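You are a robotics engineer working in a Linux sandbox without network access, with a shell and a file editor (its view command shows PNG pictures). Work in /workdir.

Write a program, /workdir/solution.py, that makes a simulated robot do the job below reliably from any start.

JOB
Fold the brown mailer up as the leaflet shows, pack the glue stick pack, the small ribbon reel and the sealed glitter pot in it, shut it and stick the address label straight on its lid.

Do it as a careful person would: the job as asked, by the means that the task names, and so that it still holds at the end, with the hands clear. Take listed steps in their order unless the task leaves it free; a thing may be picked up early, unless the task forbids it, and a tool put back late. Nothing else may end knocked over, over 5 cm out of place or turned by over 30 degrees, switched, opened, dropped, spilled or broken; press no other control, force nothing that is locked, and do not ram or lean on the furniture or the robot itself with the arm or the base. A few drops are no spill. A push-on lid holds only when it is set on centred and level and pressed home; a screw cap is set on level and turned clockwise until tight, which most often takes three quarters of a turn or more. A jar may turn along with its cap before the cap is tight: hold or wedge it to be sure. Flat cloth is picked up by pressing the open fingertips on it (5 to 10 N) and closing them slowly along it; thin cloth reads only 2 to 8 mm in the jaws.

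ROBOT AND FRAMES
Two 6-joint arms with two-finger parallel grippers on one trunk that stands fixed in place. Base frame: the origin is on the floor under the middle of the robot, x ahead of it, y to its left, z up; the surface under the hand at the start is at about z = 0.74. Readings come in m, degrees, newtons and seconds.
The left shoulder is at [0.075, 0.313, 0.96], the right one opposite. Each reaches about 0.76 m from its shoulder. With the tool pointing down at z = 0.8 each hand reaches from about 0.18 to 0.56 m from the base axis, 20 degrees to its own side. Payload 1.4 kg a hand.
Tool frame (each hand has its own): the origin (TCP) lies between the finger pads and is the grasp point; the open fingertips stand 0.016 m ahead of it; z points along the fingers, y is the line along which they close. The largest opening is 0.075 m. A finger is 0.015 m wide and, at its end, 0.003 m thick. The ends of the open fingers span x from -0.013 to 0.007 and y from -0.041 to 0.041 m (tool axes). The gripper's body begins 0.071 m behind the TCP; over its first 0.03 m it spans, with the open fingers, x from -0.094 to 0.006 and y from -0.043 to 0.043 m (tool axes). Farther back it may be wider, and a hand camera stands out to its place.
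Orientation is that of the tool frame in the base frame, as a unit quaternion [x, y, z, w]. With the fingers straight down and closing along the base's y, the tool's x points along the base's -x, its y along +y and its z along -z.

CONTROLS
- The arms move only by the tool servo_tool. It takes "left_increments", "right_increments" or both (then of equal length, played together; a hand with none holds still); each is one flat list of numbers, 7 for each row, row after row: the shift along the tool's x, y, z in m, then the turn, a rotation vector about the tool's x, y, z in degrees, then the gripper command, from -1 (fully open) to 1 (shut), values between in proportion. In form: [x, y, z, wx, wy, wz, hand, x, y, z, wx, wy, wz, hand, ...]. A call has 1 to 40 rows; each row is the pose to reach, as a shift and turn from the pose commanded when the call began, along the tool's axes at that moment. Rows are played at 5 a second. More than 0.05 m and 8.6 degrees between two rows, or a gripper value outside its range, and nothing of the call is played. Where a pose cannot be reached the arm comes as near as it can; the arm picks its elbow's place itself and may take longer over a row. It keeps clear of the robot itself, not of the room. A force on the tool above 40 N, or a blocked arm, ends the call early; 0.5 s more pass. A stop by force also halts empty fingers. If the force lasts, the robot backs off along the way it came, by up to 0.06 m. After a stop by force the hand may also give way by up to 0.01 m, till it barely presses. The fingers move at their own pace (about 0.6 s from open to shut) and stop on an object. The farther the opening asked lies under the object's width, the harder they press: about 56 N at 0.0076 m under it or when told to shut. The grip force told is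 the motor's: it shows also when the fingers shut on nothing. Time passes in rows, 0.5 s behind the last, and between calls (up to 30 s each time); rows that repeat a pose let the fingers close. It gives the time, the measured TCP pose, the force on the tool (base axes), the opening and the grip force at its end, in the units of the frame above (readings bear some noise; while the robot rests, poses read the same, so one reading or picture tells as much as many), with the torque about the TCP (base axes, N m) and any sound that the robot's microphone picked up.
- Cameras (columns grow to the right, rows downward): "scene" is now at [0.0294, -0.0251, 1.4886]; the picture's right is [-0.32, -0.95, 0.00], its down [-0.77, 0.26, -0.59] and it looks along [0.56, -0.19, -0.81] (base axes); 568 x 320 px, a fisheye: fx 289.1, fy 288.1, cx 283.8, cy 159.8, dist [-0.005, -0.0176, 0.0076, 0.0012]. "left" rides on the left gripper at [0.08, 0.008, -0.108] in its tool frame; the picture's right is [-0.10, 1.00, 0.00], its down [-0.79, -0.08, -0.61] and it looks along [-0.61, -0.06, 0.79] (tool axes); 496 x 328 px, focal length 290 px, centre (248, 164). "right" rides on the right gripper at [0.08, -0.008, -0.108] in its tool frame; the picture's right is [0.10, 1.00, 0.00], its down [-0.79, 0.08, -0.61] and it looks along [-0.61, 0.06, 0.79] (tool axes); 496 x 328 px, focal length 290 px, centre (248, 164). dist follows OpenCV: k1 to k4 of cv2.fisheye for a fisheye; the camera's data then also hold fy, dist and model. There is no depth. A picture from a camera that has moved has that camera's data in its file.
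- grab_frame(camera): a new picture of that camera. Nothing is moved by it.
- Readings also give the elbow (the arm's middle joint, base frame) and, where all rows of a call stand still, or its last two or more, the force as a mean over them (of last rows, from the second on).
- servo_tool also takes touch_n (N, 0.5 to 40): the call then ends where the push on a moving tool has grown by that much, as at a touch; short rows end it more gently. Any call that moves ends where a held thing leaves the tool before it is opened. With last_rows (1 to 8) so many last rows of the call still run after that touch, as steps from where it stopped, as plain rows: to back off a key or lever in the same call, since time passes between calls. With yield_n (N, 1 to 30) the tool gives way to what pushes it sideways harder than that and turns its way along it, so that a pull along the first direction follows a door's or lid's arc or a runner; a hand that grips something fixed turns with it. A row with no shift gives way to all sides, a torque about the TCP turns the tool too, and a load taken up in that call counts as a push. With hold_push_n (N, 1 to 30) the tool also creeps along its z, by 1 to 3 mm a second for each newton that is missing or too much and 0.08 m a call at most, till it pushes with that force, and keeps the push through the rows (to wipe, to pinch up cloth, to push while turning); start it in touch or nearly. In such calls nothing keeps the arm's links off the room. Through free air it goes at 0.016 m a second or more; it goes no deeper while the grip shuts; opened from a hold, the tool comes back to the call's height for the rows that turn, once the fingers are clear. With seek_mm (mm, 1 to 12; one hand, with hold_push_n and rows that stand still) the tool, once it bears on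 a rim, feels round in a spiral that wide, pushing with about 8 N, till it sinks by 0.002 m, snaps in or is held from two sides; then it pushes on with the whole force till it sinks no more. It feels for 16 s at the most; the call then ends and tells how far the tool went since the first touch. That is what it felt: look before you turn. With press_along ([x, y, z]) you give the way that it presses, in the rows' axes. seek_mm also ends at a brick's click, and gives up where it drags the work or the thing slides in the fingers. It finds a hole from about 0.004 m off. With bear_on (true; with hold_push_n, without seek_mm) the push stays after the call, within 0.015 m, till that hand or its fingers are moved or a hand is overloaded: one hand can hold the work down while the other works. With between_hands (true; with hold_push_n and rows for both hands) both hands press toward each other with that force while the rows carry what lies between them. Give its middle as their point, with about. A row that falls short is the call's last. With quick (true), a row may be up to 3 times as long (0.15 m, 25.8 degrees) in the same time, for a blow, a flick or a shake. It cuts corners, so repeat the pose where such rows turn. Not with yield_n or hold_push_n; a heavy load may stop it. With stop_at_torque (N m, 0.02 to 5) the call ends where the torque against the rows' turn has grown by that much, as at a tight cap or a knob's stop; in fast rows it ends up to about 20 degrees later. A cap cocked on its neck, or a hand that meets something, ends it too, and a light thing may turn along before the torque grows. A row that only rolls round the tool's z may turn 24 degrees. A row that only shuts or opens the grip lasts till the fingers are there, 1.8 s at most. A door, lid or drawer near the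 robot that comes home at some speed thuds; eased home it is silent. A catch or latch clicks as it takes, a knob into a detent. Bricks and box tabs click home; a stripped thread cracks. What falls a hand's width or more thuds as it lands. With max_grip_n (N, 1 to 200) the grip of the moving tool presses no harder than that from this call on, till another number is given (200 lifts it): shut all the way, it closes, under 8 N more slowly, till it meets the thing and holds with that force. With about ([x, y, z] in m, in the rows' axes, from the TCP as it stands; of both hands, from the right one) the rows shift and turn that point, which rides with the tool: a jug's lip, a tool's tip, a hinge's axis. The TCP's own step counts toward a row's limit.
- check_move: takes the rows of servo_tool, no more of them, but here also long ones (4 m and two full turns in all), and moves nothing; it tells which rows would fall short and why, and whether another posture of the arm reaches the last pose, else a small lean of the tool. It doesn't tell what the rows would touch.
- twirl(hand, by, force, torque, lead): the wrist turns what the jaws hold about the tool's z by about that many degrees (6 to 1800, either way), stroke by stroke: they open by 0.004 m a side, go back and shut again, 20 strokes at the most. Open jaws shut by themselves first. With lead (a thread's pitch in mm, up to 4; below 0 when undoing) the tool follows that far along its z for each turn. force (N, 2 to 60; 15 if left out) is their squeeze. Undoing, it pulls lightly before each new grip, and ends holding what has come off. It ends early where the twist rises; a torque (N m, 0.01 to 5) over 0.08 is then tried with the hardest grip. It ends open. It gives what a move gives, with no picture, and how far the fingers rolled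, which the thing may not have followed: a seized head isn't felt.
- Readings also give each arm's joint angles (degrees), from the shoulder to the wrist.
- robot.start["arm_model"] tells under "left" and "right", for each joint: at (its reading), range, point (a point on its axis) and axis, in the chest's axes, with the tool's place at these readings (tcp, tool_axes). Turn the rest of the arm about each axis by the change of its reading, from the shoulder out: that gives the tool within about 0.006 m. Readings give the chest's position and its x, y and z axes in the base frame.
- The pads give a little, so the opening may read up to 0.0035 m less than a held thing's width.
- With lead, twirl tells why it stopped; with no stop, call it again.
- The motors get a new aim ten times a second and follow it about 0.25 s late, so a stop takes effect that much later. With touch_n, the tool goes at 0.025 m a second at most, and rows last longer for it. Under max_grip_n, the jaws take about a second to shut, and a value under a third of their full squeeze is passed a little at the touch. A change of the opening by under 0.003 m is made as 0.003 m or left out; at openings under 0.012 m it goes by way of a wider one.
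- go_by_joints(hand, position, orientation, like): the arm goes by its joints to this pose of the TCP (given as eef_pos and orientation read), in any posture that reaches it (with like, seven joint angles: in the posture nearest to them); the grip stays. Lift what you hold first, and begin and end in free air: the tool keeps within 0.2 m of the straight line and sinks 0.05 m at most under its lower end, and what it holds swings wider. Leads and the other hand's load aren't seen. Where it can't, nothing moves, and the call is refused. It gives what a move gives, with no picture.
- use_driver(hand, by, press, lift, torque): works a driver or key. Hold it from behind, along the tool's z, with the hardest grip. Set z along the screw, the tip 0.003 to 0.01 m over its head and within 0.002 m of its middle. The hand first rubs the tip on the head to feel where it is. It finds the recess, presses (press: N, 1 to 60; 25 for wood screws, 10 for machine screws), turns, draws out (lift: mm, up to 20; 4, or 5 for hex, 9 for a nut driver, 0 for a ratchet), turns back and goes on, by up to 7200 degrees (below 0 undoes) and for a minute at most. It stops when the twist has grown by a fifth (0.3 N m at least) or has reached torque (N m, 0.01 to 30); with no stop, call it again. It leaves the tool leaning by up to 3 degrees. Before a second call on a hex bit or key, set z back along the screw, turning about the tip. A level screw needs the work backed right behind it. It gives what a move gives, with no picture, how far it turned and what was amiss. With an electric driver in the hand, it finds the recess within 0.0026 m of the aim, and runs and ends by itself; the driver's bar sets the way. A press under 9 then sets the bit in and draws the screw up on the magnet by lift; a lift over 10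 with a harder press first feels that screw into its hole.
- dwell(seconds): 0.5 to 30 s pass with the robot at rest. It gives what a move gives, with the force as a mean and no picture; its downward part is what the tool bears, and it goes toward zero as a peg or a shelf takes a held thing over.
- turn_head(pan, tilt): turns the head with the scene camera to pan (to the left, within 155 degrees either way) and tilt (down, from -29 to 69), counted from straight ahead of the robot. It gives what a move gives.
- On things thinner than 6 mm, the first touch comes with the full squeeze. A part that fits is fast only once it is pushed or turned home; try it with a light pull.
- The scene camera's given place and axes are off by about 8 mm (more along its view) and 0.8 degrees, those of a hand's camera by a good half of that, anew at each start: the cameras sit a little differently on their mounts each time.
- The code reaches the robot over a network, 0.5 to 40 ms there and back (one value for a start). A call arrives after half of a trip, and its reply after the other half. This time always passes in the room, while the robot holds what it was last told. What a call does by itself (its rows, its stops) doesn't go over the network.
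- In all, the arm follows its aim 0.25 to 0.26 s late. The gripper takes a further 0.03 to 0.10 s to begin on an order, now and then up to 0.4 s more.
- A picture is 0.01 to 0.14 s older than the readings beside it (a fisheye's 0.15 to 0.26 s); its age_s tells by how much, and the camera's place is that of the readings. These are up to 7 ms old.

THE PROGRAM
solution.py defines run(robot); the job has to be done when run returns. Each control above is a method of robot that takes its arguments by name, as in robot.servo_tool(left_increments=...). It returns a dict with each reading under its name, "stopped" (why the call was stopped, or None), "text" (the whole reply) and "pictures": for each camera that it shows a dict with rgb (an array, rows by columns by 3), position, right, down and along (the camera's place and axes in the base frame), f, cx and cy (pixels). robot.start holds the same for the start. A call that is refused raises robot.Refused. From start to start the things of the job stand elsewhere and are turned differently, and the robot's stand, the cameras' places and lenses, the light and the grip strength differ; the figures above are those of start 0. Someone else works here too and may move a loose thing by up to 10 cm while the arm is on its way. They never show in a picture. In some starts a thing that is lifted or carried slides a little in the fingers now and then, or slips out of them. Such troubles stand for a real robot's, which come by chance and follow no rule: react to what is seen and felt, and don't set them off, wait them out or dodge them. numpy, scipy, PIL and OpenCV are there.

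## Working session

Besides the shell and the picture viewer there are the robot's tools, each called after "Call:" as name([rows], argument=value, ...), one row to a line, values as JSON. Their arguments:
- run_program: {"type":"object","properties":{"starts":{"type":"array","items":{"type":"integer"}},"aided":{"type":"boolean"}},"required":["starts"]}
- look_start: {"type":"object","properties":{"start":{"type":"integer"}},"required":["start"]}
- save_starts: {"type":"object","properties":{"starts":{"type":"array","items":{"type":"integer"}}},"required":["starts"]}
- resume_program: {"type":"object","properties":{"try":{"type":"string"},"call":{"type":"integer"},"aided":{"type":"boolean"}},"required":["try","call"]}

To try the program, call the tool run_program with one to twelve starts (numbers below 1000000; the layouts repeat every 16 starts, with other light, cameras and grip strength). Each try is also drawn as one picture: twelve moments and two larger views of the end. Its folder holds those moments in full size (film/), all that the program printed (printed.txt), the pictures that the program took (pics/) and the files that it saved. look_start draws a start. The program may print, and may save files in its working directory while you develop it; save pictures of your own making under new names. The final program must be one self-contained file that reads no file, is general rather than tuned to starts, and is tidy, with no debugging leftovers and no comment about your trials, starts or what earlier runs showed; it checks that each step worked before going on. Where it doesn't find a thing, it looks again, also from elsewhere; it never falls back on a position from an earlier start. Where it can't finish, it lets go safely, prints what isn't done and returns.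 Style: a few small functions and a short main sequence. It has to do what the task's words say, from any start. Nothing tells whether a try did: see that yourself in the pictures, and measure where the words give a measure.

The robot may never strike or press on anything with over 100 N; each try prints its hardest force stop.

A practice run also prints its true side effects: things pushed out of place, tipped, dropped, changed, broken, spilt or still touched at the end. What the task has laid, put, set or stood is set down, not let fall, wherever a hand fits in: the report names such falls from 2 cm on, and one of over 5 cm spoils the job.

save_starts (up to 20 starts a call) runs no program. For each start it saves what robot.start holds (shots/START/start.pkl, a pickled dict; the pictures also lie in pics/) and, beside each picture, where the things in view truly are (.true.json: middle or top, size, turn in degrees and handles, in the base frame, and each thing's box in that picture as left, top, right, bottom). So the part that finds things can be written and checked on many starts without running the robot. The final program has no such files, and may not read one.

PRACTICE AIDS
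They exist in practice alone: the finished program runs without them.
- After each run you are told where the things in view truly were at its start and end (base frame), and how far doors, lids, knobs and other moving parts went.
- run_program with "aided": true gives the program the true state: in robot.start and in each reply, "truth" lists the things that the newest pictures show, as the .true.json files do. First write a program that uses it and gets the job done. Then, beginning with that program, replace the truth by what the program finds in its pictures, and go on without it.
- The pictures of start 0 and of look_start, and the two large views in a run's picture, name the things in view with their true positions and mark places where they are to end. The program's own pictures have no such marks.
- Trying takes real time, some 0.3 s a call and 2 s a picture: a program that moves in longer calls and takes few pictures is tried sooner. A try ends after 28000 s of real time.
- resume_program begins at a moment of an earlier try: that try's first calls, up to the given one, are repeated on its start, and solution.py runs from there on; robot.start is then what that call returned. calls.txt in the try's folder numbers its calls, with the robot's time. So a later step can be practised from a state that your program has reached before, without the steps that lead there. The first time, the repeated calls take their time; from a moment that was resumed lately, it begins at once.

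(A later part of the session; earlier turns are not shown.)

```bash
cd /workdir; cat src/60_shift.py src/70_fold.py
```

```text
# ---------------------------------------------------------------- sliding the blank about

class Room:
    """Where the table is free, from a picture of it with the flat blank."""
    CELL, CORNER = 0.004, np.array([0.1, -0.6])

    def __init__(self, state, view):
        cells = np.stack(np.meshgrid(np.arange(190), np.arange(300), indexing='ij'), -1) * self.CELL + self.CORNER
        table, camera, mailer = np.dstack([cells, np.full(cells.shape[:2], TABLE)]), true_camera(state, view)[0], Place(state[POSE])
        pixels = project(view.picture, camera, table)
        light = np.log(np.nan_to_num(sample(view.light, pixels)) + 10)
        tint = np.nan_to_num(sample(view.brown / (view.light + 10), pixels))
        hidden = cv2.dilate(np.uint8(panel_at((table - mailer.origin) @ mailer.axes) >= 0), np.ones((7, 7))) > 0
        hidden |= behind_arms(state, view, camera[0], table.reshape(-1, 3)).reshape(hidden.shape)
        middle = ~hidden & (np.linalg.norm(cells - [0.45, -0.05], axis=2) < 0.25)
        plain = (np.abs(tint - np.median(tint[middle])) < 0.1) & (np.abs(light - np.median(light[middle])) < 0.5)
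        plain &= np.hypot(*np.gradient(cv2.GaussianBlur(light, (0, 0), 0.7))) < 0.05
        on_table = (plain & ~hidden)[:, 75:225].sum(1) > 0.4 * (~hidden)[:, 75:225].sum(1)
        first = min(60, np.convolve(on_table, np.ones(6), 'valid').argmax())
        taken = ~plain & ~hidden
        taken[:first + 4] = False
        taken = cv2.morphologyEx(np.uint8(taken), cv2.MORPH_OPEN, np.ones((2, 2)))
        self.edge = self.CORNER[0] + first * self.CELL
        self.distance = cv2.distanceTransform(1 - taken, cv2.DIST_L2, 5) * self.CELL

    def clearance(self, points):
        cell = np.int32(np.clip((points[..., :2] - self.CORNER) / self.CELL + 0.5, 0, np.array(self.distance.shape) - 1))
        return self.distance[cell[..., 0], cell[..., 1]]

    def place_for(self, outline, yaw, wish):
        """The pose nearest to the one wished at which these points (u, v) are clear of other things."""
        places = np.array([(x, y) for x in np.arange(max(0.33, self.edge + 0.06), 0.46, 0.01) for y in np.arange(-0.25, 0.2, 0.01)])
        lack = np.maximum(0, 0.02 - self.clearance(places[:, None] + outline @ spin(yaw * Z)[:2, :2].T))
        return np.r_[places[np.argmin(np.linalg.norm(places - wish, axis=1) + 20 * lack.mean(1) + 5 * lack.max(1))], yaw]


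OUTER = np.flatnonzero(np.all([panel_at(RIM_POINT + 0.02 * RIM_OUT @ spin(a * Z)) < 0 for a in (-50, 0, 50)], axis=0))
CENTRE = np.r_[np.argwhere(PANEL_MAP >= 0).mean(0)[::-1] / 1000 - 0.3, 0]
DRAG_RADIUS = 0.115  # the mean distance of the blank's friction from its centre


def strokes():
    """Pushes on the flat blank: the rim point, the pole about which the blank then turns, and the turn."""
    found = []
    for k in OUTER[::2]:
        for push in -RIM_OUT[k] @ np.array([spin(a * Z) for a in (-10, 0, 10)]):
            lever = np.cross(RIM_POINT[k] - CENTRE, push)[2] + 1e-6
            pole = CENTRE + np.cross(Z, push) * DRAG_RADIUS ** 2 / lever
            reach = np.linalg.norm(RIM_POINT[k] - pole) * np.sign(lever)
            found += [(k, pole, np.degrees(length / reach)) for length in (0.025, 0.05, 0.08, 0.12, 0.17, 0.23)
                      if length < 0.09 + abs(lever)]
    return found


def pivoted(pose, pole, turn):
    return np.r_[(Place(pose).at(*pole) - spin((pose[2] + turn) * Z) @ pole)[:2], pose[2] + turn]


def misses(poses, goal):
    """How far poses are from the goal, with a degree of yaw counted as 1.5 mm."""
    centres = [p[..., 0] + 1j * (p[..., 1] + CENTRE[1] * np.exp(1j * np.radians(p[..., 2]))) for p in (poses, goal)]
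    return np.hypot(np.abs(centres[0] - centres[1]), 0.0015 * wrap(poses[..., 2] - goal[2]))


def followed(poses, changes):
    """Poses after changes that are given in their own axes."""
    shift = (changes[..., 0] + 1j * changes[..., 1]) * np.exp(1j * np.radians(poses[..., 2]))
    return poses + np.stack(np.broadcast_arrays(shift.real, shift.imag, changes[..., 2]), -1)


def pushing_ways(rig, room, poses, k):
    """A hand and its fingertip's ways along the table that push this rim point through the poses."""
    clear = [room.clearance(RIM_POINT[OUTER] @ Place(pose).axes.T + Place(pose).origin).min() for pose in poses]
    spots = [(poses[0], 0.014)] + [(pose, 0.004) for pose in poses]
    tips = np.array([Place(pose).at(*(RIM_POINT[k] + gap * RIM_OUT[k])[:2]) for pose, gap in spots])
    pushes = unit(np.gradient(tips, axis=0))
    if min(clear) < min(0.008, clear[0]) or room.clearance(tips).min() < 0.03 or tips[:, 0].min() < max(room.edge + 0.015, 0.25):
        return None
    for lean in 0, 15, 30, 40:
        for hand in sorted(SIDE, key=lambda hand: -SIDE[hand] * tips[0, 1]):
            ways = [touching(tip, from_shoulder(hand, tip, lean, 0, 90), force=0.7 * push - 1.5 * Z, step=0.006) for tip, push in zip(tips, pushes)]
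            if all(way.R[:, 2] @ push > -0.1 for way, push in zip(ways, pushes)) and rig.reaches(hand, [*ways, raised(ways[0], 0.09)], 5):
                return hand, ways


def turn_flat_blank(rig, room, goal):
    """Push the blank by its rim till it lies near the goal, each time by the best first of two strokes."""
    pushes = strokes()
    changes = np.array([pivoted(np.zeros(3), pole, turn) for _, pole, turn in pushes])
    for _ in range(10):
        pose = rig.known.pose
        if misses(pose, goal) < 0.025:
            return
        ends = followed(pose, changes)
        later = misses(followed(ends[:, None], changes[::5]), goal).min(1)
        for best in np.argsort(0.4 * misses(ends, goal) + np.minimum(misses(ends, goal), later + 0.01)):
            k, pole, turn = pushes[best]
            plan = pushing_ways(rig, room, [pivoted(pose, pole, part) for part in np.linspace(0, turn, 7)], k)
            if plan:
                break
        else:
            break
        hand, ways = plan
        come_down(rig, {hand: ways[0]})
        rig.move({hand: [ways[0]._replace(force=0 * Z, step=0.004), *ways]})
        let_go(rig, {hand: ways[-1]})
        park(rig, hand)
        rig.known.reset(POSE, ends[best], (0.01, 0.01, 5))
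        locate(rig)
    if misses(rig.known.pose, goal) > 0.05:
        raise Trouble('the blank could not be turned')


def on_panel(rig, name, u, v):
    """Where a point of the flat blank is now, in the mailer's axes."""
    R, t, _ = fold(np.zeros(3), rig.known.state[ANGLES])
    return R[NAMES.index(name)] @ [u, v, HALF_CARD] + t[NAMES.index(name)] - TABLE * Z


def carry(rig, goal):
    """Take the mailer by its standing flap and slide it to the goal."""
    start, grip = rig.known.pose, on_panel(rig, 'flap', 0, 0.228)
    places = [Place(pose) for pose in np.linspace(start, [*goal[:2], start[2] + wrap(goal[2] - start[2])], 7)]
    plans = [(hand, [Way(place.at(*grip), place.tool(lean, 0, camera), step=0.015) for place in places])
             for hand in SIDE for lean in (-35, -25, 25, 35) for camera in (0, 180)]
    hand, ways = max(plans, key=lambda plan: min(rig.command(plan[0], backed(way, 0.05))[1] for way in plan[1]))
    first, last = ways[0]._replace(opening=0.05), ways[-1]._replace(opening=0.05)
    rig.arrive({hand: [backed(first, 0.05), first]})
    rig.move({hand: [ways[0]] * 5})
    if rig.width(hand) < 0.001:
        raise Trouble('the flap was missed')
    rig.move({hand: [way._replace(tip=way.tip + 0.004 * Z) for way in ways] + [ways[-1]]})
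    rig.arrive({hand: [last] * 4 + [backed(last, 0.05)]})
    rig.known.reset(POSE, goal, (0.006, 0.006, 4))
    park(rig, hand)


# ---------------------------------------------------------------- bending creases

class Hinge:
    """A point of a crease, with the directions of its panel when flat and when folded square."""

    def __init__(self, rig, crease, at=0., angles=None):
        panel, known = PANELS[crease], rig.known
        R, t, _ = fold(known.pose, [(angles or {}).get(name, known.angle(name)) for name in CREASES])
        R, t = R[NAMES.index(panel.parent)], t[NAMES.index(panel.parent)]
        self.point = R @ (panel.crease + at * np.abs(np.cross(panel.way, Z))) + t
        self.flat, self.square = R @ panel.way, R @ Z
        self.crease, self.length = crease, np.ptp(panel.outline @ np.cross(panel.way, Z))

    def along(self, angle):
        return cosd(angle) * self.flat + sind(angle) * self.square

    def push(self, angle, radius, R, effort=1., gap=0., opening=0.):
        """The way in which a fingertip holds the panel at this angle from its outer side; of open fingers, the rear one."""
        normal = self.along(angle + 90)
        force = effort * CREASE_STIFFNESS * self.length * (0.45 * angle + 5.5) / radius * normal
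        way = touching(self.point + radius * self.along(angle) - (HALF_CARD + gap) * normal, R, normal, force)
        return way._replace(tip=way.tip - (opening / 2 + 0.003 * (opening > 0)) * self.outer(R), opening=opening)

    def outer(self, R):
        return R[:, 1] * np.sign(R[:, 1] @ self.flat)


CREASE_STIFFNESS = 0.0367  # N m per degree of spring-back and metre of crease
KEPT = 0.6                 # the part of a bend that stays after it has been held


def bear(rig, hand, way, direction):
    """Push on along a direction till the soft arm has truly come to this way."""
    extra = 0.
    for _ in range(3):
        lack = (way.tip + FLEX * way.force - rig.pose(hand)[0]) @ direction
        if abs(lack) < 0.0015:
            break
        extra = np.clip(extra + 1.2 * lack, -0.025, 0.025)
        rig.move({hand: [way._replace(tip=way.tip + extra * direction)]})


def edge_way(hinge, R, opening, radius, angle, height=0., force=0 * Z, step=0.012):
    """The way that puts the outer finger's pad at a panel's edge."""
    return Way(hinge.point + radius * hinge.along(angle) + (height - HALF_CARD) * Z - opening / 2 * hinge.outer(R), R, opening, force, step)


def lift_edge(rig, hand, hinge, R, opening, radius, newtons, top):
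    """Press a pad against the edge of a panel that lies flat, and lead it up along its arc by friction."""
    way = lambda *args, **options: edge_way(hinge, R, opening, *args, **options)
    rig.move({hand: [way(radius + 0.012, 0, -0.005, step=0.004)]})
    floor = (rig.pose(hand)[0] - way(radius, 0).tip)[2]
    ways = [way(radius + 0.012, 0, floor), way(radius - 0.004, 0, floor - 0.001, step=0.004), way(radius, 0, floor, -newtons * hinge.flat - Z)]
    ways += [way(radius, a, floor, 2 * min(1, a / 20) * hinge.along(a + 90) - newtons * hinge.along(a)) for a in range(10, top + 1, 10)]
    rig.move({hand: ways})
    return floor


def ease_edge(rig, hand, hinge, R, opening, radius, newtons, top, floor):
    """Let a lifted edge spring back, and take the pad off it."""
    angles = np.linspace(top, KEPT * top, 4)
    ways = [edge_way(hinge, R, opening, radius, a, floor, part * (2 * hinge.along(a + 90) - newtons * hinge.along(a)))
            for a, part in zip(angles, (1, 0.7, 0.4, 0))]
    off = edge_way(hinge, R, opening, radius + 0.015, angles[-1])
    rig.arrive({hand: [*ways[1:], off, raised(off, 0.03)]})


def start_back_wall(rig, front_hand, near):
    """Hold the back wall down and lift the blank's front edge, which leaves the lid standing off the table."""
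    mailer, lid_hand, camera = rig.mailer(), OTHER[front_hand], 90 - 90 * near
    hinge = Hinge(rig, 'back', 0.03 * near)
    hinge.flat = -hinge.flat
    hold, R = touching(mailer.at(0.03 * near, 0.085, 0.003), mailer.tool(0, 30, camera)), mailer.tool(0, -6, camera)
    come_down(rig, {lid_hand: hold, front_hand: edge_way(hinge, R, 0.03, 0.168, 0)})
    press(rig, lid_hand, hold, 18)
    floor = lift_edge(rig, front_hand, hinge, R, 0.03, 0.156, 8, 60)
    rig.wait(6)
    ease_edge(rig, front_hand, hinge, R, 0.03, 0.156, 8, 60, floor)
    let_go(rig, {lid_hand: hold})
    rig.known.expect('back', 30, 8)


def bend(rig, hand, hinge, way, start, top, seconds=10):
    """Lead a panel along these ways to the top angle, hold it there, and let it spring back."""
    rig.move({hand: [way(angle, effort=min(1, (angle - start + 5) / 25)) for angle in np.linspace(start, top, 12)]})
    bear(rig, hand, way(top), hinge.along(top + 90))
    rig.wait(seconds)
    ways = [way(top - (1 - KEPT) * top * part, effort=1 - part) for part in np.linspace(0.2, 1, 5)]
    ways.append(way(KEPT * top, effort=0, gap=0.015))
    rig.arrive({hand: [*ways, backed(ways[-1], 0.07)]})
    rig.known.expect(hinge.crease, KEPT * top, 6)


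def bend_back_wall(rig, front_hand, near, top):
    """Hold the base and push the back wall over from behind."""
    mailer, lid_hand, camera = rig.mailer(), OTHER[front_hand], 90 - 90 * near
    hinge, now = Hinge(rig, 'back'), rig.known.angle('back')

    def way(angle, **options):
        radius = np.interp(angle, (45, 70, 90, 110, 140), (0.18, 0.115, 0.09, 0.075, 0.068))
        return hinge.push(angle, radius, mailer.tool(0, np.interp(angle, (38, 58, 112), (40, 62, 10)), camera), **options)

    first = way(now, effort=0, gap=0.023)
    rig.arrive({lid_hand: [backed(first, 0.12), backed(first, 0.04), first]})
    bend(rig, lid_hand, hinge, way, now, top)
    rig.known.expect('lid', 2, 4)


def start_front_wall(rig, front_hand, near):
    """Put a finger under the front wall while the base stands off the table, press the base down and lift the wall a little."""
    mailer, lid_hand, camera = rig.mailer(), OTHER[front_hand], 90 - 90 * near
    hinge, R = Hinge(rig, 'front', 0.03 * near), mailer.tool(0, -55, camera)
    hold = touching(mailer.at(0.03 * near, 0.01, 0.003), mailer.tool(0, 25, camera))
    way = lambda angle, **options: hinge.push(angle, 0.04, R, **options)
    first = way(14, effort=0)
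    rig.arrive({front_hand: [backed(first, 0.12), backed(first, 0.06), first], lid_hand: [raised(hold, 0.09), raised(hold, 0.05), raised(hold, 0.03)]})
    press(rig, lid_hand, hold, 18)
    bend(rig, front_hand, hinge, way, 14, 38, 1)
    let_go(rig, {lid_hand: hold})


def bend_front_wall(rig, top):
    """Hold the base and push the front wall over with the pad of an open hand."""
    mailer, hinge, now = rig.mailer(), Hinge(rig, 'front', 0.07), rig.known.angle('front')
    hold = touching(mailer.at(0.07, 0.014, 0.003), mailer.tool(32, 0, 180))

    def way(angle, **options):
        push = hinge.push(angle, 0.042, mailer.tool(-30, -28, 180), opening=0.03, **options)
        return push._replace(tip=push.tip + 0.011 * (hinge.along(angle) - hinge.along(max(angle, 62))))

    first = way(now, effort=0)
    first = first._replace(tip=first.tip + 0.008 * hinge.flat)
    come_down(rig, {'right': hold, 'left': first})
    press(rig, 'right', hold, 20)
    rig.move({'left': [first._replace(step=0.004)]})
    bend(rig, 'left', hinge, way, now, top)
    let_go(rig, {'right': hold})


def hold_base(rig, hand, newtons=18):
    """Press the middle of the base down, from the hand's own side."""
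    mailer = rig.mailer(hand)
    hold = touching(mailer.at(0.02, 0, 0.003), mailer.tool(35, -15, -10))
    come_down(rig, {hand: hold})
    press(rig, hand, hold, newtons)
    return hold


def bend_ear(rig, hand, wall, top):
    """Push an ear round its crease, low down so that its wall isn't bent."""
    mailer, ear = rig.mailer(hand), f'{hand} {wall} ear'
    hinge, now = Hinge(rig, ear, 0.068 if wall == 'back' else -0.068), rig.known.angle(ear)
    tools = ((35, 0, 260), (30, -33, 207)) if wall == 'back' else ((20, -10, 230), (33, 15, 203))
    way = lambda angle, **options: hinge.push(angle, 0.032, mailer.tool(*between(angle, (0, 155), tools)), **options)
    first = way(now, effort=0, gap=0.018)
    rig.arrive({hand: [backed(first, 0.1), backed(first, 0.04), first]})
    bend(rig, hand, hinge, way, now, top, 4)
```

```bash
cd /workdir; cat dev/debug.py dev/side.py dev/r17.py dev/r5.py mk.sh
```

```text
# ================================================================ DEBUG (not part of the final program)
import pickle, time, traceback, os, glob, builtins
np.set_printoptions(precision=1, suppress=True, linewidth=200)
_log = open('log.txt', 'w', buffering=1)
def log(*a, **k): builtins.print(*a, file=_log, **k)
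def fmt(v): return '(' + ' '.join(f'{x:.0f}' for x in v) + ')'
def short(n): return n.replace('brown mailer ', '').replace(' wall', '').replace('lid wing', 'wing').replace('tuck ', '')
def tiny(n): return n.replace('right ', 'R').replace('left ', 'L').replace(' ear', 'E')
class Proxy:
    def __init__(s, robot): s.r = robot; s.start = robot.start; s.Refused = robot.Refused; s.calls = 0; s.T = {}; s.seen = []; s.note(robot.start); s.t0 = time.time(); s.time = 0
    def note(s, r):
        if r.get('truth'): s.seen = [short(t['name']) for t in r['truth']]
        for t in r.get('truth') or []: s.T[short(t['name'])] = t
        s.time = r.get('time_s', 0)
    def __getattr__(s, name):
        def call(**kw):
            s.calls += 1; r = getattr(s.r, name)(**kw); s.note(r)
            extra = [l for l in r.get('text', '').split('\n') if l and not l.startswith(('left_', 'right_', 'time_s', 'chest', 'head', 'left joints', 'right joints', 'stops so far'))]
            if extra and name != 'grab_frame': log('   >>', ' | '.join(extra)[:300])
            return r
        return call
    def angles(s):
        m = s.T.get('brown mailer')
        if not m: return ''
        return f"{fmt(1000 * np.array(m['centre']))} {m['yaw']:.0f} t{m['tilt']} " + ' '.join(f"{tiny(n)}={s.T[n]['now']:.0f}" for n in sorted(s.seen) if 'now' in s.T[n] and abs(s.T[n]['now']) > 1.5)
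_move, _view, _take, _wait = Rig.move, Rig.view, Estimate.take_in, Rig.wait
_shots = []
def _dbg_move(rig, paths, *a, **k):
    who = [f.name for f in traceback.extract_stack()[:-1] if not f.name.startswith(('_', '<'))][-1]
    try: _move(rig, paths, *a, **k)
    except Trouble as t:
        log('   !!', t, {h: [round(rig.command(h, w)[1]) for w in ws] for h, ws in paths.items()}); raise
    finally:
        m = rig.mailer(); o = f'{rig.robot.calls} {who}:'
        for h, ws in paths.items():
            tip = rig.pose(h)[0]
            o += f" {h[0]}{fmt(m.axes.T @ (tip - m.origin) * 1000)} e{fmt(m.axes.T @ (tip - ws[-1].tip) * 1000)} F{fmt(m.axes.T @ rig.reply[h + '_contact_force'])} w{rig.width(h) * 1000:.0f}"
        if who != 'park': log(o, '|', rig.robot.angles())
_grip = Rig.grip
def _dbg_grip(rig, hand, opening, **k):
    w = _grip(rig, hand, opening, **k); m = rig.mailer()
    log(f"{rig.robot.calls} grip {hand[0]}{fmt(m.axes.T @ (rig.pose(hand)[0] - m.origin) * 1000)} F{fmt(m.axes.T @ rig.reply[hand + '_contact_force'])} w{w * 1000:.1f} |", rig.robot.angles()); return w
Rig.grip = _dbg_grip
def _dbg_wait(rig, s):
    _wait(rig, s)
    if s > 0.6: log(rig.robot.calls, 'wait', s, '|', rig.robot.angles())
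def _dbg_view(rig, camera):
    v = _view(rig, camera); global _rig; _rig = rig
    pickle.dump(dict(name=camera, picture=v.picture, poses=v.poses, openings=v.openings, state=rig.known.state.copy(), covariance=rig.known.covariance.copy(), truth=dict(rig.robot.T), seen=rig.robot.seen), open(f'view{rig.robot.calls:04d}.pkl', 'wb'))
    return v
def _dbg_take(known, view):
    before = known.state.copy(); ok = _take(known, view); f = support(known.state, view); o = ''
    if view.name in SIDE:
        rel = lambda st: Place(st[POSE]).axes.T @ (as_it_is(view.name, st[ARM[view.name]], *view.poses[view.name])[0] - Place(st[POSE]).origin) * 1000
        o = f'dtip{fmt(rel(known.state) - rel(before))}'
    log(f'{_rig.robot.calls}   look {view.name} {"ok" if ok else "FAIL"} n{len(f)} {f.mean() if len(f) else 0:.2f} {o} {fmt(known.pose * [1000, 1000, 1])}', ' '.join(f'{tiny(c)}={known.angle(c):.0f}~{known.spread(c):.0f}' for c in CREASES if abs(known.angle(c)) > 2.5), '|', _rig.robot.angles())
    return ok
Rig.move, Rig.view, Estimate.take_in, Rig.wait = _dbg_move, _dbg_view, _dbg_take, _dbg_wait
def mark(rig, name):
    pickle.dump(dict(calls=rig.robot.calls, T=rig.robot.T, state=rig.known.state, covariance=rig.known.covariance, rig={k: v for k, v in vars(rig).items() if k not in ('robot', 'reply', 'known', 'room')}, room=vars(rig.room) if getattr(rig, 'room', None) else None), open(f'mark_{name}.pkl', 'wb'))
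    log(f'== {name}: call {rig.robot.calls}, t={rig.robot.time:.0f} s, real {time.time() - rig.robot.t0:.0f} s')
def begin(robot, run=None, name=None):
    rig = Rig(Proxy(robot))
    if run:
        d = pickle.load(open(glob.glob(f'/workdir/runs/{run}*/mark_{name}.pkl')[0], 'rb'))
        if d.get('room'): rig.room = Room.__new__(Room); vars(rig.room).update(d['room'])
        vars(rig).update(d['rig']); rig.known.state, rig.known.covariance, rig.robot.calls = d['state'], d['covariance'], d['calls']; rig.robot.T = {**d['T'], **rig.robot.T}
    return rig
def run(robot):
    try: test(robot)
    except Exception: log(traceback.format_exc()[-900:])
def lift_edge(rig, hand, hinge, R, opening, radius, newtons, top):
    """Press a pad against the edge of a panel that lies flat, and lead it up along its arc by friction."""
    way = lambda *args, **options: edge_way(hinge, R, opening, *args, **options)
    rig.move({hand: [way(radius + 0.012, 0, -0.005, step=0.004)]})
    floor = (rig.pose(hand)[0] - way(radius, 0).tip)[2]
    lifted = lambda angle, lift: way(radius, angle, floor, lift * hinge.along(angle + 90) - newtons * hinge.along(angle))
    ways = [way(radius + 0.012, 0, floor), way(radius - 0.004, 0, floor - 0.001, step=0.004), lifted(0, -1)]
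    rig.move({hand: ways + [lifted(angle, 0.27 * newtons * min(1, angle / 20)) for angle in range(10, top + 1, 10)]})
    for lift in 0.32, 0.36, 0.4, 0.45:
        out = rig.pose(hand)[0] - way(0, 0, floor).tip
        if out[2] > radius * sind(top - 10):
            break
        rig.move({hand: [lifted(top, lift * newtons)]})
    return floor


def side_way(mailer, finger, outer, rolled, radius, lean, opening, newtons=0., inward=0., off=1.5, v=-24, forward=5):
    """The way that puts the outer (1) or the inner (-1) fingertip on the face of an inner wall; lengths in mm."""
    along = lambda angle: cosd(angle) * mailer.u + sind(angle) * Z
    normal, across = along(outer + rolled + 90), along(-lean)
    point = 53 * along(outer) + 6.5 * along(outer + rolled / 2) + radius * along(outer + rolled) - off * normal - finger * opening / 2 * across
    return Way(mailer.at(0.0885, v / 1000, HALF_CARD) + point / 1000, mailer.tool(lean, -forward, 270), opening / 1000,
               newtons * normal - inward * mailer.u, 0.01)


def raise_side(rig, hand):
    mailer = rig.mailer(hand)
    hinge, R = Hinge(rig, f'{hand} top', -0.026), mailer.tool(7, -5, 270)
    beside = lambda *args, **options: edge_way(hinge, R, 0.06, 0.068, *args, **options)
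    come_down(rig, {hand: beside(0)})
    floor = lift_edge(rig, hand, hinge, R, 0.06, 0.0555, 11, 50)
    rig.move({hand: [beside(40), beside(15), beside(0, floor + 0.001, step=0.005)]})
    way = lambda *args, **options: side_way(mailer, 1, *args, **options)
    for w in way(0, 15, 44.5, 7, 60, 1.5, off=12), way(0, 30, 39, 17, 50, 2, off=11), way(5, 40, 34, 26, 35, 2, off=6.5), way(14, 44, 31, 32, 22, 1.5):
        rig.move({hand: [w]})
    rig.move({hand: [way(14, 44, 31, 32, opening, 1.5) for opening in (18, 14, 10, 5, 0, 0, 0)]})
    if rig.width(hand) < 0.001:
        raise Trouble('the side wall was missed')
    rig.move({hand: [way(45, 32, 31, 13, 0, 1.5), way(70, 22, 31, -2, 0, 1.5)]})
    rig.move({hand: [way(68, 22, 31, 0, opening, 1) for opening in (10, 20, 30)] + [way(68, 22, 15, 12, 40, 1, v=-18)]})
    for w in [way(90, a, 16, 25, 40, min(5, a / 8), v=-15, forward=12) for a in (25, 45, 60, 72)]:
        rig.move({hand: [w]})
    last = way(52, 40, 30, 25, 40, v=-15, forward=12)
    rig.arrive({hand: [way(85, 60, 16, 25, 40, 3, v=-15, forward=12), way(70, 50, 20, 25, 40, 1, v=-15, forward=12), last, raised(last, 0.04)]})


def roll_side(rig, hand):
    mailer = rig.mailer(hand)
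    way = lambda outer, rolled, lean, opening, *forces, off=3: side_way(mailer, -1, outer, rolled, 34, lean, opening, *forces, off=off, v=-6, forward=22)
    first = way(45, 30, 30, 20)
    rig.arrive({hand: [raised(first, 0.045), first]})
    for w in [way(66, 55, 25, 35, 1), way(72, 80, 28, 60, 2), way(87, 88, 30, 46, 2.5, 1), way(88, 120, 18, 41, 3.5, 3), way(88, 150, 6, 29, 4, 5), way(89, 170, 0, 17, 4, 6)]:
        rig.move({hand: [w]})
    mark(rig, 'rolled')
    w = way(89, 180, 0, 10, 0, 2, off=1.5)._replace(force=-2 * mailer.u - 2 * Z)
    for o in 0.009, 0:
        rig.move({hand: [w._replace(opening=o)] * 3})
    rig.move({hand: [w._replace(opening=0.025, force=0 * Z)] * 3})
    rig.arrive({hand: [backed(w._replace(opening=0.03), 0.07)]})


def bend_ear(rig, hand, wall, top=143):
    """Push an ear round its crease, low down so that its wall isn't bent back."""
    mailer, ear = rig.mailer(hand), f'{hand} {wall} ear'
    hinge = Hinge(rig, ear, 0.06 if wall == 'back' else -0.06, {wall: 87})
    tools = ((35, 0, 260), (30, -33, 207)) if wall == 'back' else ((25, -7, 250), (32, 12, 205))

    def way(angle, effort=1., gap=0.):
        push = hinge.push(angle, 0.036, mailer.tool(*between(angle, (0, 140), tools)), 0.65 * effort, gap)
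        return push._replace(force=push.force - effort * (angle > 90) * Z)

    first = way(-5, effort=0, gap=0.018)
    rig.arrive({hand: [backed(first, 0.1), backed(first, 0.04), first]})
    bend(rig, hand, hinge, way, -5, top)
def jaws(mailer, inner, outer, push=(0, 0), v=-6, forward=22):
    """The way that puts the two fingertips at these places (u, w, in mm) and pushes with this force (u, w)."""
    (u, w), (du, dw) = np.add(inner, outer) / 2000, np.subtract(outer, inner)
    return Way(mailer.at(u, v / 1000, w), mailer.tool(np.degrees(np.arctan2(-dw, du)), -forward, 270), np.hypot(du, dw) / 1000,
               push[0] * mailer.u + push[1] * Z, 0.01)

def fork_way(mailer, outer, top, depth, opening, newtons=0., v=-33):
    """The way in which the jaws take the inner wall, with their tips this far from the outer wall's upper crease."""
    along = lambda angle: cosd(angle) * mailer.u + sind(angle) * Z
    point = 53 * along(outer) + depth * along(outer + top)
    return Way(mailer.at(0.0885, v / 1000, HALF_CARD) + point / 1000, mailer.tool(90 - outer - top, -1, 270), opening / 1000, newtons * along(outer + 90), 0.01)

def raise_side(rig, hand):
    mailer = rig.mailer(hand)
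    hinge, R = Hinge(rig, f'{hand} top', -0.026), mailer.tool(7, -5, 270)
    beside = lambda *args, **options: edge_way(hinge, R, 0.06, 0.068, *args, **options)
    come_down(rig, {hand: beside(0)})
    floor = lift_edge(rig, hand, hinge, R, 0.06, 0.0555, 11, 50)
    rig.move({hand: [beside(40), beside(15), beside(0, floor + 0.001, step=0.005)]})
    way = lambda *args, **options: side_way(mailer, 1, *args, **options)
    rig.move({hand: [way(0, 15, 44.5, 7, 60, 1.5, off=12), way(0, 30, 39, 17, 50, 2, off=11), way(5, 40, 34, 26, 35, 2, off=6.5), way(14, 44, 31, 32, 22, 1.5)]})
    rig.move({hand: [way(14, 44, 31, 32, opening, 1.5) for opening in (18, 14, 10, 5, 0, 0, 0)]})
    if rig.width(hand) < 0.001:
        raise Trouble('the side wall was missed')
    rig.move({hand: [way(45, 32, 31, 13, 0, 1.5), way(72, 18, 31, 0, 0, 1.5, v=-30)]})

def crease_top(rig, hand):
    mailer = rig.mailer(hand)
    way = lambda *args, **options: fork_way(mailer, *args, **options)
    deep = way(74, 0, 1, 12, 1.5)
    rig.grip(hand, 0.012)
    rig.move({hand: [way(70, 15, 36, 12, 1.5), way(72, 8, 20, 12, 1.5), deep]})
    bear(rig, hand, deep, deep.R[:, 2])
    rig.grip(hand, 0)
    for outer, top, n in (84, 0, 2), (66, 20, -2), (50, 42, -2), (36, 74, -2):
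        rig.move({hand: [way(outer, top, 1.5, 0, n)]})
    rig.move({hand: [way(42, 40, 1.5, 0)]})
    rig.grip(hand, 0.02)
    rig.arrive({hand: [way(42, 40, 70, 20)]})

def roll_side(rig, hand):
    mailer = rig.mailer(hand)
    way = lambda *args: jaws(mailer, *args)
    first = way((148, 78), (166, 70))
    rig.arrive({hand: [raised(first, 0.035), first]})
    for w in [way((108, 80), (135, 66), (-1, -0.5)), way((84, 68), (132, 32), (-1, -2)), way((68, 70), (107, 36), (-2, -2)), way((54, 68), (91, 38), (-3, -2)),
              way((49, 52), (91, 30), (-1, -4)), way((53, 38), (91, 26), (0, -3.5)), way((63, 26), (91, 23), (-1, -2)), way((74, 21), (91, 21), (-2, -2))]:
        rig.move({hand: [w]})
    mark(rig, 'rolled')
    w = way((80, 20), (90, 20), (-2, -2))
    rig.move({hand: [w]})
    rig.grip(hand, 0)
    mark(rig, 'pinched')
    rig.grip(hand, 0.025)
    rig.arrive({hand: [backed(w._replace(opening=0.03), 0.07)]})

def test(robot):
    rig = begin(robot, '054', 'gripped')
    crease_top(rig, 'right')
    mark(rig, 'creased')
    roll_side(rig, 'right')
    mark(rig, 'side')
def test(robot):
    rig = begin(robot, '031', 'x')
    start_front_wall(rig, 'left', 1)
    mailer = rig.mailer()
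    hold = touching(mailer.at(0, -0.035, 0.003), mailer.tool(0, -52, 0))
    park(rig, 'right')
    come_down(rig, {'left': hold}, 0.12)
    press(rig, 'left', hold, 13)
    locate(rig)
    bend_back_wall(rig, 'left', 1, 140)
    let_go(rig, {'left': hold}, 0.05)
    park(rig, *SIDE); locate(rig)
    mark(rig, 'back')
    carry(rig, np.array([0.39, -0.02, -90]))
    locate(rig)
    mark(rig, 'carried')
    bend_front_wall(rig, 142)
    park(rig, *SIDE); locate(rig)
    mark(rig, 'front')
#!/bin/bash
cd /workdir; cat src/[1-8]*.py dev/debug.py "$@" > solution.py; python3 -c "import ast;ast.parse(open('solution.py').read())"
```

```bash
cd /workdir; cat dev/kit.py dev/lib.py dev/k6.py dev/ov.py; ls runs/055*; cat runs/055*/log.txt | sed 's/LfrontE=-10//' | cut -c1-220
```

```text
exec(open('/workdir/dev/lib.py').read())
DIST=[cv2.distanceTransform(np.uint8(np.pad(PANEL_MAP,200,constant_values=-1)!=k),cv2.DIST_L2,5)/1000 for k in range(len(NAMES))]
def panel_distance(k,P):
    c=np.int32(np.clip(np.round(P[:,:2]*1000+500),0,999))
    return np.hypot(DIST[k][c[:,1],c[:,0]],np.abs(P[:,2]-0.0015))-0.0015
def tiny(n): return n.replace('right ', 'R').replace('left ', 'L').replace(' ear', 'E')
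import functools,itertools
@functools.lru_cache(None)
def finger_points(opening):
    """surface points of both fingers, tip frame (mm)"""
    P=[]
    for d in np.arange(0,72,3.):
        t=np.interp(d,(0,20,40,65,72),(3,8,16,27,30)); x0=max(-10-d,-80)
        for x in np.linspace(x0,5,max(3,int((5-x0)/4))):
            tt=t*np.interp(x,(x0,x0+1+0.4*d),(0.5,1))
            for y in np.linspace(0,tt,max(2,int(tt/4))): P+=[(x,s*(y+500*opening),-d) for s in (-1,1)]
    return np.array(P)/1000
def solids(hand,way):
    B=arm_balls(hand,way.tip,way.R,way.opening)[18:]
    F=way.tip+finger_points(way.opening)@way.R.T
    return np.vstack([np.c_[F,np.zeros(len(F))],B]),len(F)
def angles_of(d): return [d.get(n,d.get(n.split(' ',1)[-1] if ' ' in n else n,0)) for n in CREASES]
def gaps(rig,ways,ang,skip=(),near_tip=0.0):
    g={}; R,t,_=fold(rig.known.pose,angles_of(ang)); S={}
    for h,w in ways.items():
        S[h],nf=solids(h,w); s=S[h]; k=h[0]+':'
        g[k+'joint']=rig.command(h,w)[1]
        g[k+'stand']=1000*np.min(np.hypot(np.maximum(s[:,0]-0.15,0),np.maximum(s[:,2]-0.85,0))-s[:,3])-15
        far=np.linalg.norm(s[:,:3]-w.tip,axis=1)>0.03+w.opening/2
        g[k+'table']=1000*np.min(s[far,2]-s[far,3]-TABLE)
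        for n,Q,tt in zip(NAMES,R,t):
            if (h[0],n) in skip: continue
            d=panel_distance(NAMES.index(n),(s[:,:3]-tt)@Q)-s[:,3]
            if n=='base' or abs(Q[2,2])>0.999 and abs(tt[2]-TABLE)<0.004: continue
            g[k+tiny(n)]=1000*d.min()
    if len(S)==2:
        a,b=[np.vstack([x[:-29:9],x[-29:]]) for x in S.values()]; D=np.linalg.norm(a[:,None,:3]-b[None,:,:3],axis=2)-a[:,None,3]-b[None,:,3]; g['hands']=1000*D.min()
        C={h:forward(h,rig.command(h,w)[0]) for h,w in ways.items()}
        g['j5']=1000*np.linalg.norm(C['left'][3][4]-C['right'][3][4])-155
        Bc={h:arm_balls(h,*C[h][:2],0.) for h in ways}
        g['wrists']=1000*min(np.min(np.linalg.norm(Bc[a][-12:,None,:3]-Bc[b][None,18:,:3],axis=2)-Bc[b][None,18:,3]) for a,b in (('left','right'),('right','left')))-75
    return g
def worst(gs,k=5):
    m={}
    for g in gs:
        for n,v in g.items(): m[n]=min(m.get(n,1e9),v)
    return ' '.join(f'{n}={v:.0f}' for v,n in sorted((v,n) for n,v in m.items())[:k])
def score(gs): return min(min(g.values()) for g in gs)
def draw(rig,ways,ang,views=((-90,0),(0,0),(-90,89)),sc=900,size=(330,330)):
    out=[]; R,t,_=fold(rig.known.pose,angles_of(ang)); c=rig.mailer().at(0,0,0.09)
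    for az,el in views:
        f=-np.array([cosd(el)*sind(az),cosd(el)*cosd(az),sind(el)]); r=unit(np.cross(f,Z)); d=np.cross(f,r); im=np.full((*size[::-1],3),255,np.uint8)
        px=lambda P:(np.c_[(P-c)@r,(P-c)@d]*sc+np.array(size)/2).astype(np.int32)
        for n,Q,tt in zip(NAMES,R,t): cv2.polylines(im,[px(PANELS[n].outline@Q.T+tt)],True,(20,90,160),1,cv2.LINE_AA)
        for (h,w),col in zip(ways.items(),((200,0,0),(0,150,0))):
            S=solids(h,w)[0]
            for q,s in zip(px(S[:,:3]),S[:,3]): cv2.circle(im,tuple(int(v) for v in q),int(s*sc),col,1,cv2.LINE_AA)
        out.append(im)
    return out
def posed(x=0.39,y=-0.03,yaw=-90,**ang):
    rig=fake_rig(); rig.known.state[POSE]=x,y,yaw; rig.known.state[ANGLES]=angles_of({k.replace('_',' '):v for k,v in ang.items()}); return rig
def envelope(rig,hand,way):
    """clearance from things beside the blank: low on the left, feeder on the right"""
    s=solids(hand,way)[0]; m=rig.mailer(); q=(s[:,:3]-m.origin)@m.axes
    return 1000*min(np.min(np.hypot(np.maximum(0.25-q[:,0],0),np.maximum(q[:,2]-0.078,0))-s[:,3]),np.min(np.hypot(np.maximum(q[:,0]+0.22,0),np.maximum(q[:,2]-0.04,0))-s[:,3]))
def intrusion(rig,hand,way,ang,name,side=-1,beyond=0.012):
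    """signed clearance (mm) of the finger, but for its tip, from the given side of a panel"""
    R,t,_=fold(rig.known.pose,angles_of(ang)); k=NAMES.index(name); s=solids(hand,way)[0]
    s=s[(np.linalg.norm(s[:,:3]-way.tip,axis=1)>beyond+way.opening/2)&(s[:,3]==0)]; P=(s[:,:3]-t[k])@R[k]
    over=(panel_at(P)==k)&(side*(P[:,2]-0.0015)>-0.02)
    return 1000*np.min(side*(P[over,2]-0.0015)-0.0015,initial=0.05)
def optimise(f,x0,sig,n=300,seed=0):
    rng=np.random.default_rng(seed); x=np.array(x0,float); best=f(x)
    for i in range(n):
        y=x+np.array(sig)*rng.normal(size=len(x))*(rng.random(len(x))<0.5)*(1-0.8*i/n); v=f(y)
        if v>best: x,best=y,v
    return x,best
def soft(gs):
    m={}
    for g in gs:
        for n,v in g.items(): m[n]=min(m.get(n,1e9),v)
    v=np.array(list(m.values())); return -4*np.log(np.exp(-np.clip(v,-100,60)/4).sum())
import glob,pickle,time,sys
for f in sorted(glob.glob('/workdir/src/[1-8]*.py')): exec(open(f).read())
np.set_printoptions(precision=2,suppress=True,linewidth=220)
def read_pose(r,h):
    R=Rotation.from_quat(r[h+'_orientation']).as_matrix(); return np.array(r[h+'_eef_pos'])+TIP*R[:,2],R
def view_of(s):
    r=s['read']; return make_view(s['cam'],s['pic'],{h:read_pose(r,h) for h in SIDE},{h:r[h+'_grip_width'] for h in SIDE})
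def overlay(state,view,sc=1,gamma=0.7):
    im=np.clip(255*(view.picture['rgb'][...,::-1]/255.)**gamma,0,255).astype(np.uint8)
    im=cv2.resize(im,None,fx=sc,fy=sc,interpolation=cv2.INTER_CUBIC)
    px=visible_edges(state,view).pixels; f=support(state,view)
    for p,k in zip(px,f): cv2.circle(im,tuple(int(round((v+.5)*sc-.5)) for v in p),1,(0,255,0) if k>0.4 else (0,0,255),-1)
    return im
def sheet(ims,cols,name='a'):
    H=max(i.shape[0] for i in ims); W=max(i.shape[1] for i in ims)
    ims=[np.pad(i,((0,H-i.shape[0]),(0,W-i.shape[1]),(0,0))) for i in ims]
    while len(ims)%cols: ims.append(0*ims[0])
    cv2.imwrite(f'/workdir/v/{name}.png',np.vstack([np.hstack(ims[i:i+cols]) for i in range(0,len(ims),cols)]))
def load_view(f):
    d=pickle.load(open(f,'rb')); return make_view(d['name'],d['picture'],d['poses'],d['openings']),d
def fake_rig(state=None):
    r=Rig.__new__(Rig); r.known=Estimate()
    if state is not None: r.known.state=state.copy()
    return r
exec(open('/workdir/dev/kit.py').read())
P4=((0.38,-0.16),(0.41,-0.14),(0.41,0.02),(0.38,0.02))
print('holder')
for u,v,tl in ((20,0,(35,-15,-10)),(20,-3,(35,-20,-10)),(20,0,(35,-22,-20)),(20,5,(35,-25,-30)),(20,5,(38,-25,-45)),(20,10,(35,-30,-60)),(20,-10,(35,-15,-45)),(20,-15,(35,-12,-60)),(20,-20,(35,-10,-90)),(20,-15,(35,-20,-90))):
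  for hand in 'left','right':
    gs=[]
    for x,y in P4:
        rig=posed(x,y); o=rig.mailer(hand)
        hold=touching(o.at(u/1000,v/1000,0.003),o.tool(*tl),force=-22*Z)
        gs.append(gaps(rig,{hand:hold},{'back':91,'front':91}))
    print(u,v,tl,worst(gs,6))
print('restore')
for r,at,tl in ((45,70,(35,0,270)),(45,70,(45,0,270)),(45,70,(45,8,270)),(45,70,(50,10,270)),(70,70,(50,0,270)),(90,95,(45,0,270)),(90,95,(55,5,270))):
  for hand in 'right','left':
    gs=[]
    for x,y in P4:
        rig=posed(x,y,back=91); m=rig.mailer(hand); hinge=Hinge(rig,'back',-at/1000*SIDE[hand])
        w=hinge.push(92,r/1000,m.tool(*tl),0.3)
        for ww in w._replace(tip=w.tip+0.045*m.v,force=0*Z),w:
            gs.append({'joint':rig.command(hand,ww)[1],'j back':rig.command(hand,backed(ww,0.08))[1],'env':envelope(rig,hand,ww)})
    print(hand,r,at,tl,worst(gs,6),[round(g['joint']) for g in gs])
exec(open('/workdir/dev/lib.py').read())
# usage: ov.py run scale call [call...]   raw crop + overlay of fitted model
run=sorted(glob.glob(f'/workdir/runs/{sys.argv[1]}*'))[-1]; sc=float(sys.argv[2]); ims=[]
for c in sys.argv[3:]:
    v,d=load_view(f'{run}/view{int(c):04d}.pkl'); k=Estimate(); k.state,k.covariance=d['state'],d['covariance']; print(k.take_in(v),[(n,round(k.angle(n)),round(k.spread(n))) for n in CREASES if abs(k.angle(n))>3])
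    raw=cv2.resize(np.clip(255*(v.picture['rgb'][...,::-1]/255.)**0.7,0,255).astype(np.uint8),None,fx=sc,fy=sc,interpolation=cv2.INTER_CUBIC); o=overlay(k.state,v,sc)
    if v.name=='scene':
        px=visible_edges(k.state,v)[1]; (x0,y0),(x1,y1)=np.int32(np.maximum(px.min(0)-8,0)*sc),np.int32((px.max(0)+8)*sc); raw,o=raw[y0:y1,x0:x1],o[y0:y1,x0:x1]
    ims+=[raw,o]
sheet(ims,2)
calls.txt
film
film.png
log.txt
mark_creased.pkl
mark_pinched.pkl
mark_rolled.pkl
mark_side.pkl
printed.txt
solution.py
105 grip r(109 -26 90) F(2 -0 -0) w12.2 | (402 -17 741) -89 t0 back=75 front=82  RbackE=84 RfrontE=83 Rinner=22 Router=63 Rtop=5
106 crease_top: r(126 -30 60) e(22 3 7) F(1 2 2) w12 | (402 -16 741) -90 t0 back=75 front=82  RbackE=84 RfrontE=81 Rinner=26 Router=44 Rtop=12
107 bear: r(102 -30 40) e(3 3 1) F(2 1 1) w12 | (402 -16 741) -90 t0 back=75 front=81  RbackE=84 RfrontE=83 Rinner=16 Router=64 Rtop=8
108 bear: r(104 -32 51) e(-0 1 -3) F(2 -2 -2) w12 | (402 -16 741) -90 t0 back=75 front=81  RbackE=84 RfrontE=84 Rinner=13 Router=68 Rtop=6
109 bear: r(104 -32 54) e(-0 1 -3) F(1 1 -4) w12 | (402 -16 741) -90 t0 back=75 front=81  RbackE=84 RfrontE=84 Rinner=13 Router=68 Rtop=6
110 grip r(104 -33 53) F(-0 0 0) w2.4 | (402 -16 741) -90 t0 back=75 front=81  RbackE=84 RfrontE=85 Rinner=3 Router=72
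111 crease_top: r(96 -33 56) e(2 0 -0) F(4 -0 -1) w2 | (402 -16 741) -90 t0 back=75 front=81  RbackE=86 RfrontE=87 Rinner=3 Router=80 Rtop=2
112 crease_top: r(117 -32 49) e(7 1 -2) F(-1 2 0) w2 | (402 -16 741) -90 t0 back=75 front=81  RbackE=84 RfrontE=82 Rinner=6 Router=60 Rtop=21
113 crease_top: r(125 -33 42) e(3 -0 -1) F(-0 -1 2) w2 | (402 -16 741) -90 t0 back=75 front=81  RbackE=84 RfrontE=82 Rinner=7 Router=47 Rtop=38
114 crease_top: r(133 -34 33) e(2 -1 -1) F(2 -3 2) w2 | (402 -16 741) -90 t0 back=74 front=81  RbackE=84 RfrontE=82 Rinner=7 Router=33 Rtop=70
115 crease_top: r(130 -33 36) e(1 0 -2) F(-1 5 -2) w2 | (402 -16 741) -90 t0 back=74 front=81  RbackE=84 RfrontE=82 Rinner=6 Router=38 Rtop=38
116 grip r(130 -33 37) F(0 1 0) w20.4 | (402 -16 741) -90 t0 back=74 front=81  RbackE=84 RfrontE=82 Rinner=11 Router=38 Rtop=34
117 arrive: r(137 -33 105) e(-0 0 -1) F(-1 2 -1) w20 | (402 -16 741) -90 t0 back=74 front=81  RbackE=84 RfrontE=82 Rinner=11 Router=38 Rtop=34
== creased: call 117, t=284 s, real 46 s
118 arrive: r(160 -6 73) e(3 0 -1) F(0 -1 1) w20 | (402 -16 741) -90 t0 back=74 front=81  RbackE=84 RfrontE=82 Rinner=11 Router=38 Rtop=34
119 roll_side: r(118 -6 75) e(-4 -0 2) F(1 -3 1) w30 | (402 -16 741) -90 t0 back=74 front=81  RbackE=84 RfrontE=82 Rinner=20 Router=56 Rtop=43
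120 roll_side: r(104 -5 52) e(-4 1 2) F(-1 1 3) w60 | (402 -16 741) -90 t0 back=74 front=81  RbackE=84 RfrontE=82 Rinner=30 Router=59 Rtop=64
121 roll_side: r(83 -7 53) e(-5 -1 -0) F(-0 -0 2) w51 | (402 -16 741) -90 t0 back=74 front=80  RbackE=84 RfrontE=85 Rinner=29 Router=73 Rtop=60
122 roll_side: r(70 -7 53) e(-3 -1 0) F(3 0 0) w48 | (402 -16 741) -90 t0 back=74 front=80  RbackE=98 RfrontE=99 Rinner=24 Router=92 Rtop=49
123 roll_side: r(69 -8 38) e(-1 -2 -3) F(1 1 1) w47 | (402 -16 741) -90 t0 back=74 front=80  RbackE=100 RfrontE=93 Rinner=39 Router=91 Rtop=65
124 roll_side: r(71 -8 33) e(-1 -2 1) F(-0 -1 3) w41 | (403 -16 741) -90 t0 back=74 front=80  RbackE=97 RfrontE=92 Rinner=63 Router=90 Rtop=61
125 roll_side: r(74 -8 29) e(-3 -2 4) F(1 0 3) w29 | (403 -16 741) -90 t0 back=74 front=80  RbackE=93 RfrontE=90 Rinner=95 Router=90 Rtop=50
126 roll_side: r(79 -8 28) e(-3 -2 7) F(5 -2 6) w18 | (403 -16 741) -90 t0 back=74 front=80  RbackE=89 RfrontE=89 Rinner=112 Router=89 Rtop=50
== rolled: call 126, t=296 s, real 79 s
127 roll_side: r(81 -7 28) e(-4 -1 8) F(2 1 7) w13 | (403 -16 741) -90 t0 back=74 front=80  RbackE=90 RfrontE=90 Rinner=119 Router=90 Rtop=50
128 grip r(82 -7 28) F(2 -1 7) w12.6 | (403 -16 741) -90 t0 back=75 front=80  RbackE=90 RfrontE=90 Rinner=119 Router=90 Rtop=51
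== pinched: call 128, t=298 s, real 83 s
129 grip r(77 -7 27) F(1 0 4) w25.2 | (403 -16 741) -90 t0 back=75 front=80  RbackE=89 RfrontE=89 Rinner=107 Router=89 Rtop=46
130 arrive: r(88 -32 87) e(3 0 2) F(-0 1 -1) w30 | (403 -16 741) -90 t0 back=75 front=80  RbackE=84 RfrontE=82 Rinner=63 Router=50 Rtop=35
== side: call 130, t=300 s, real 88 s
```

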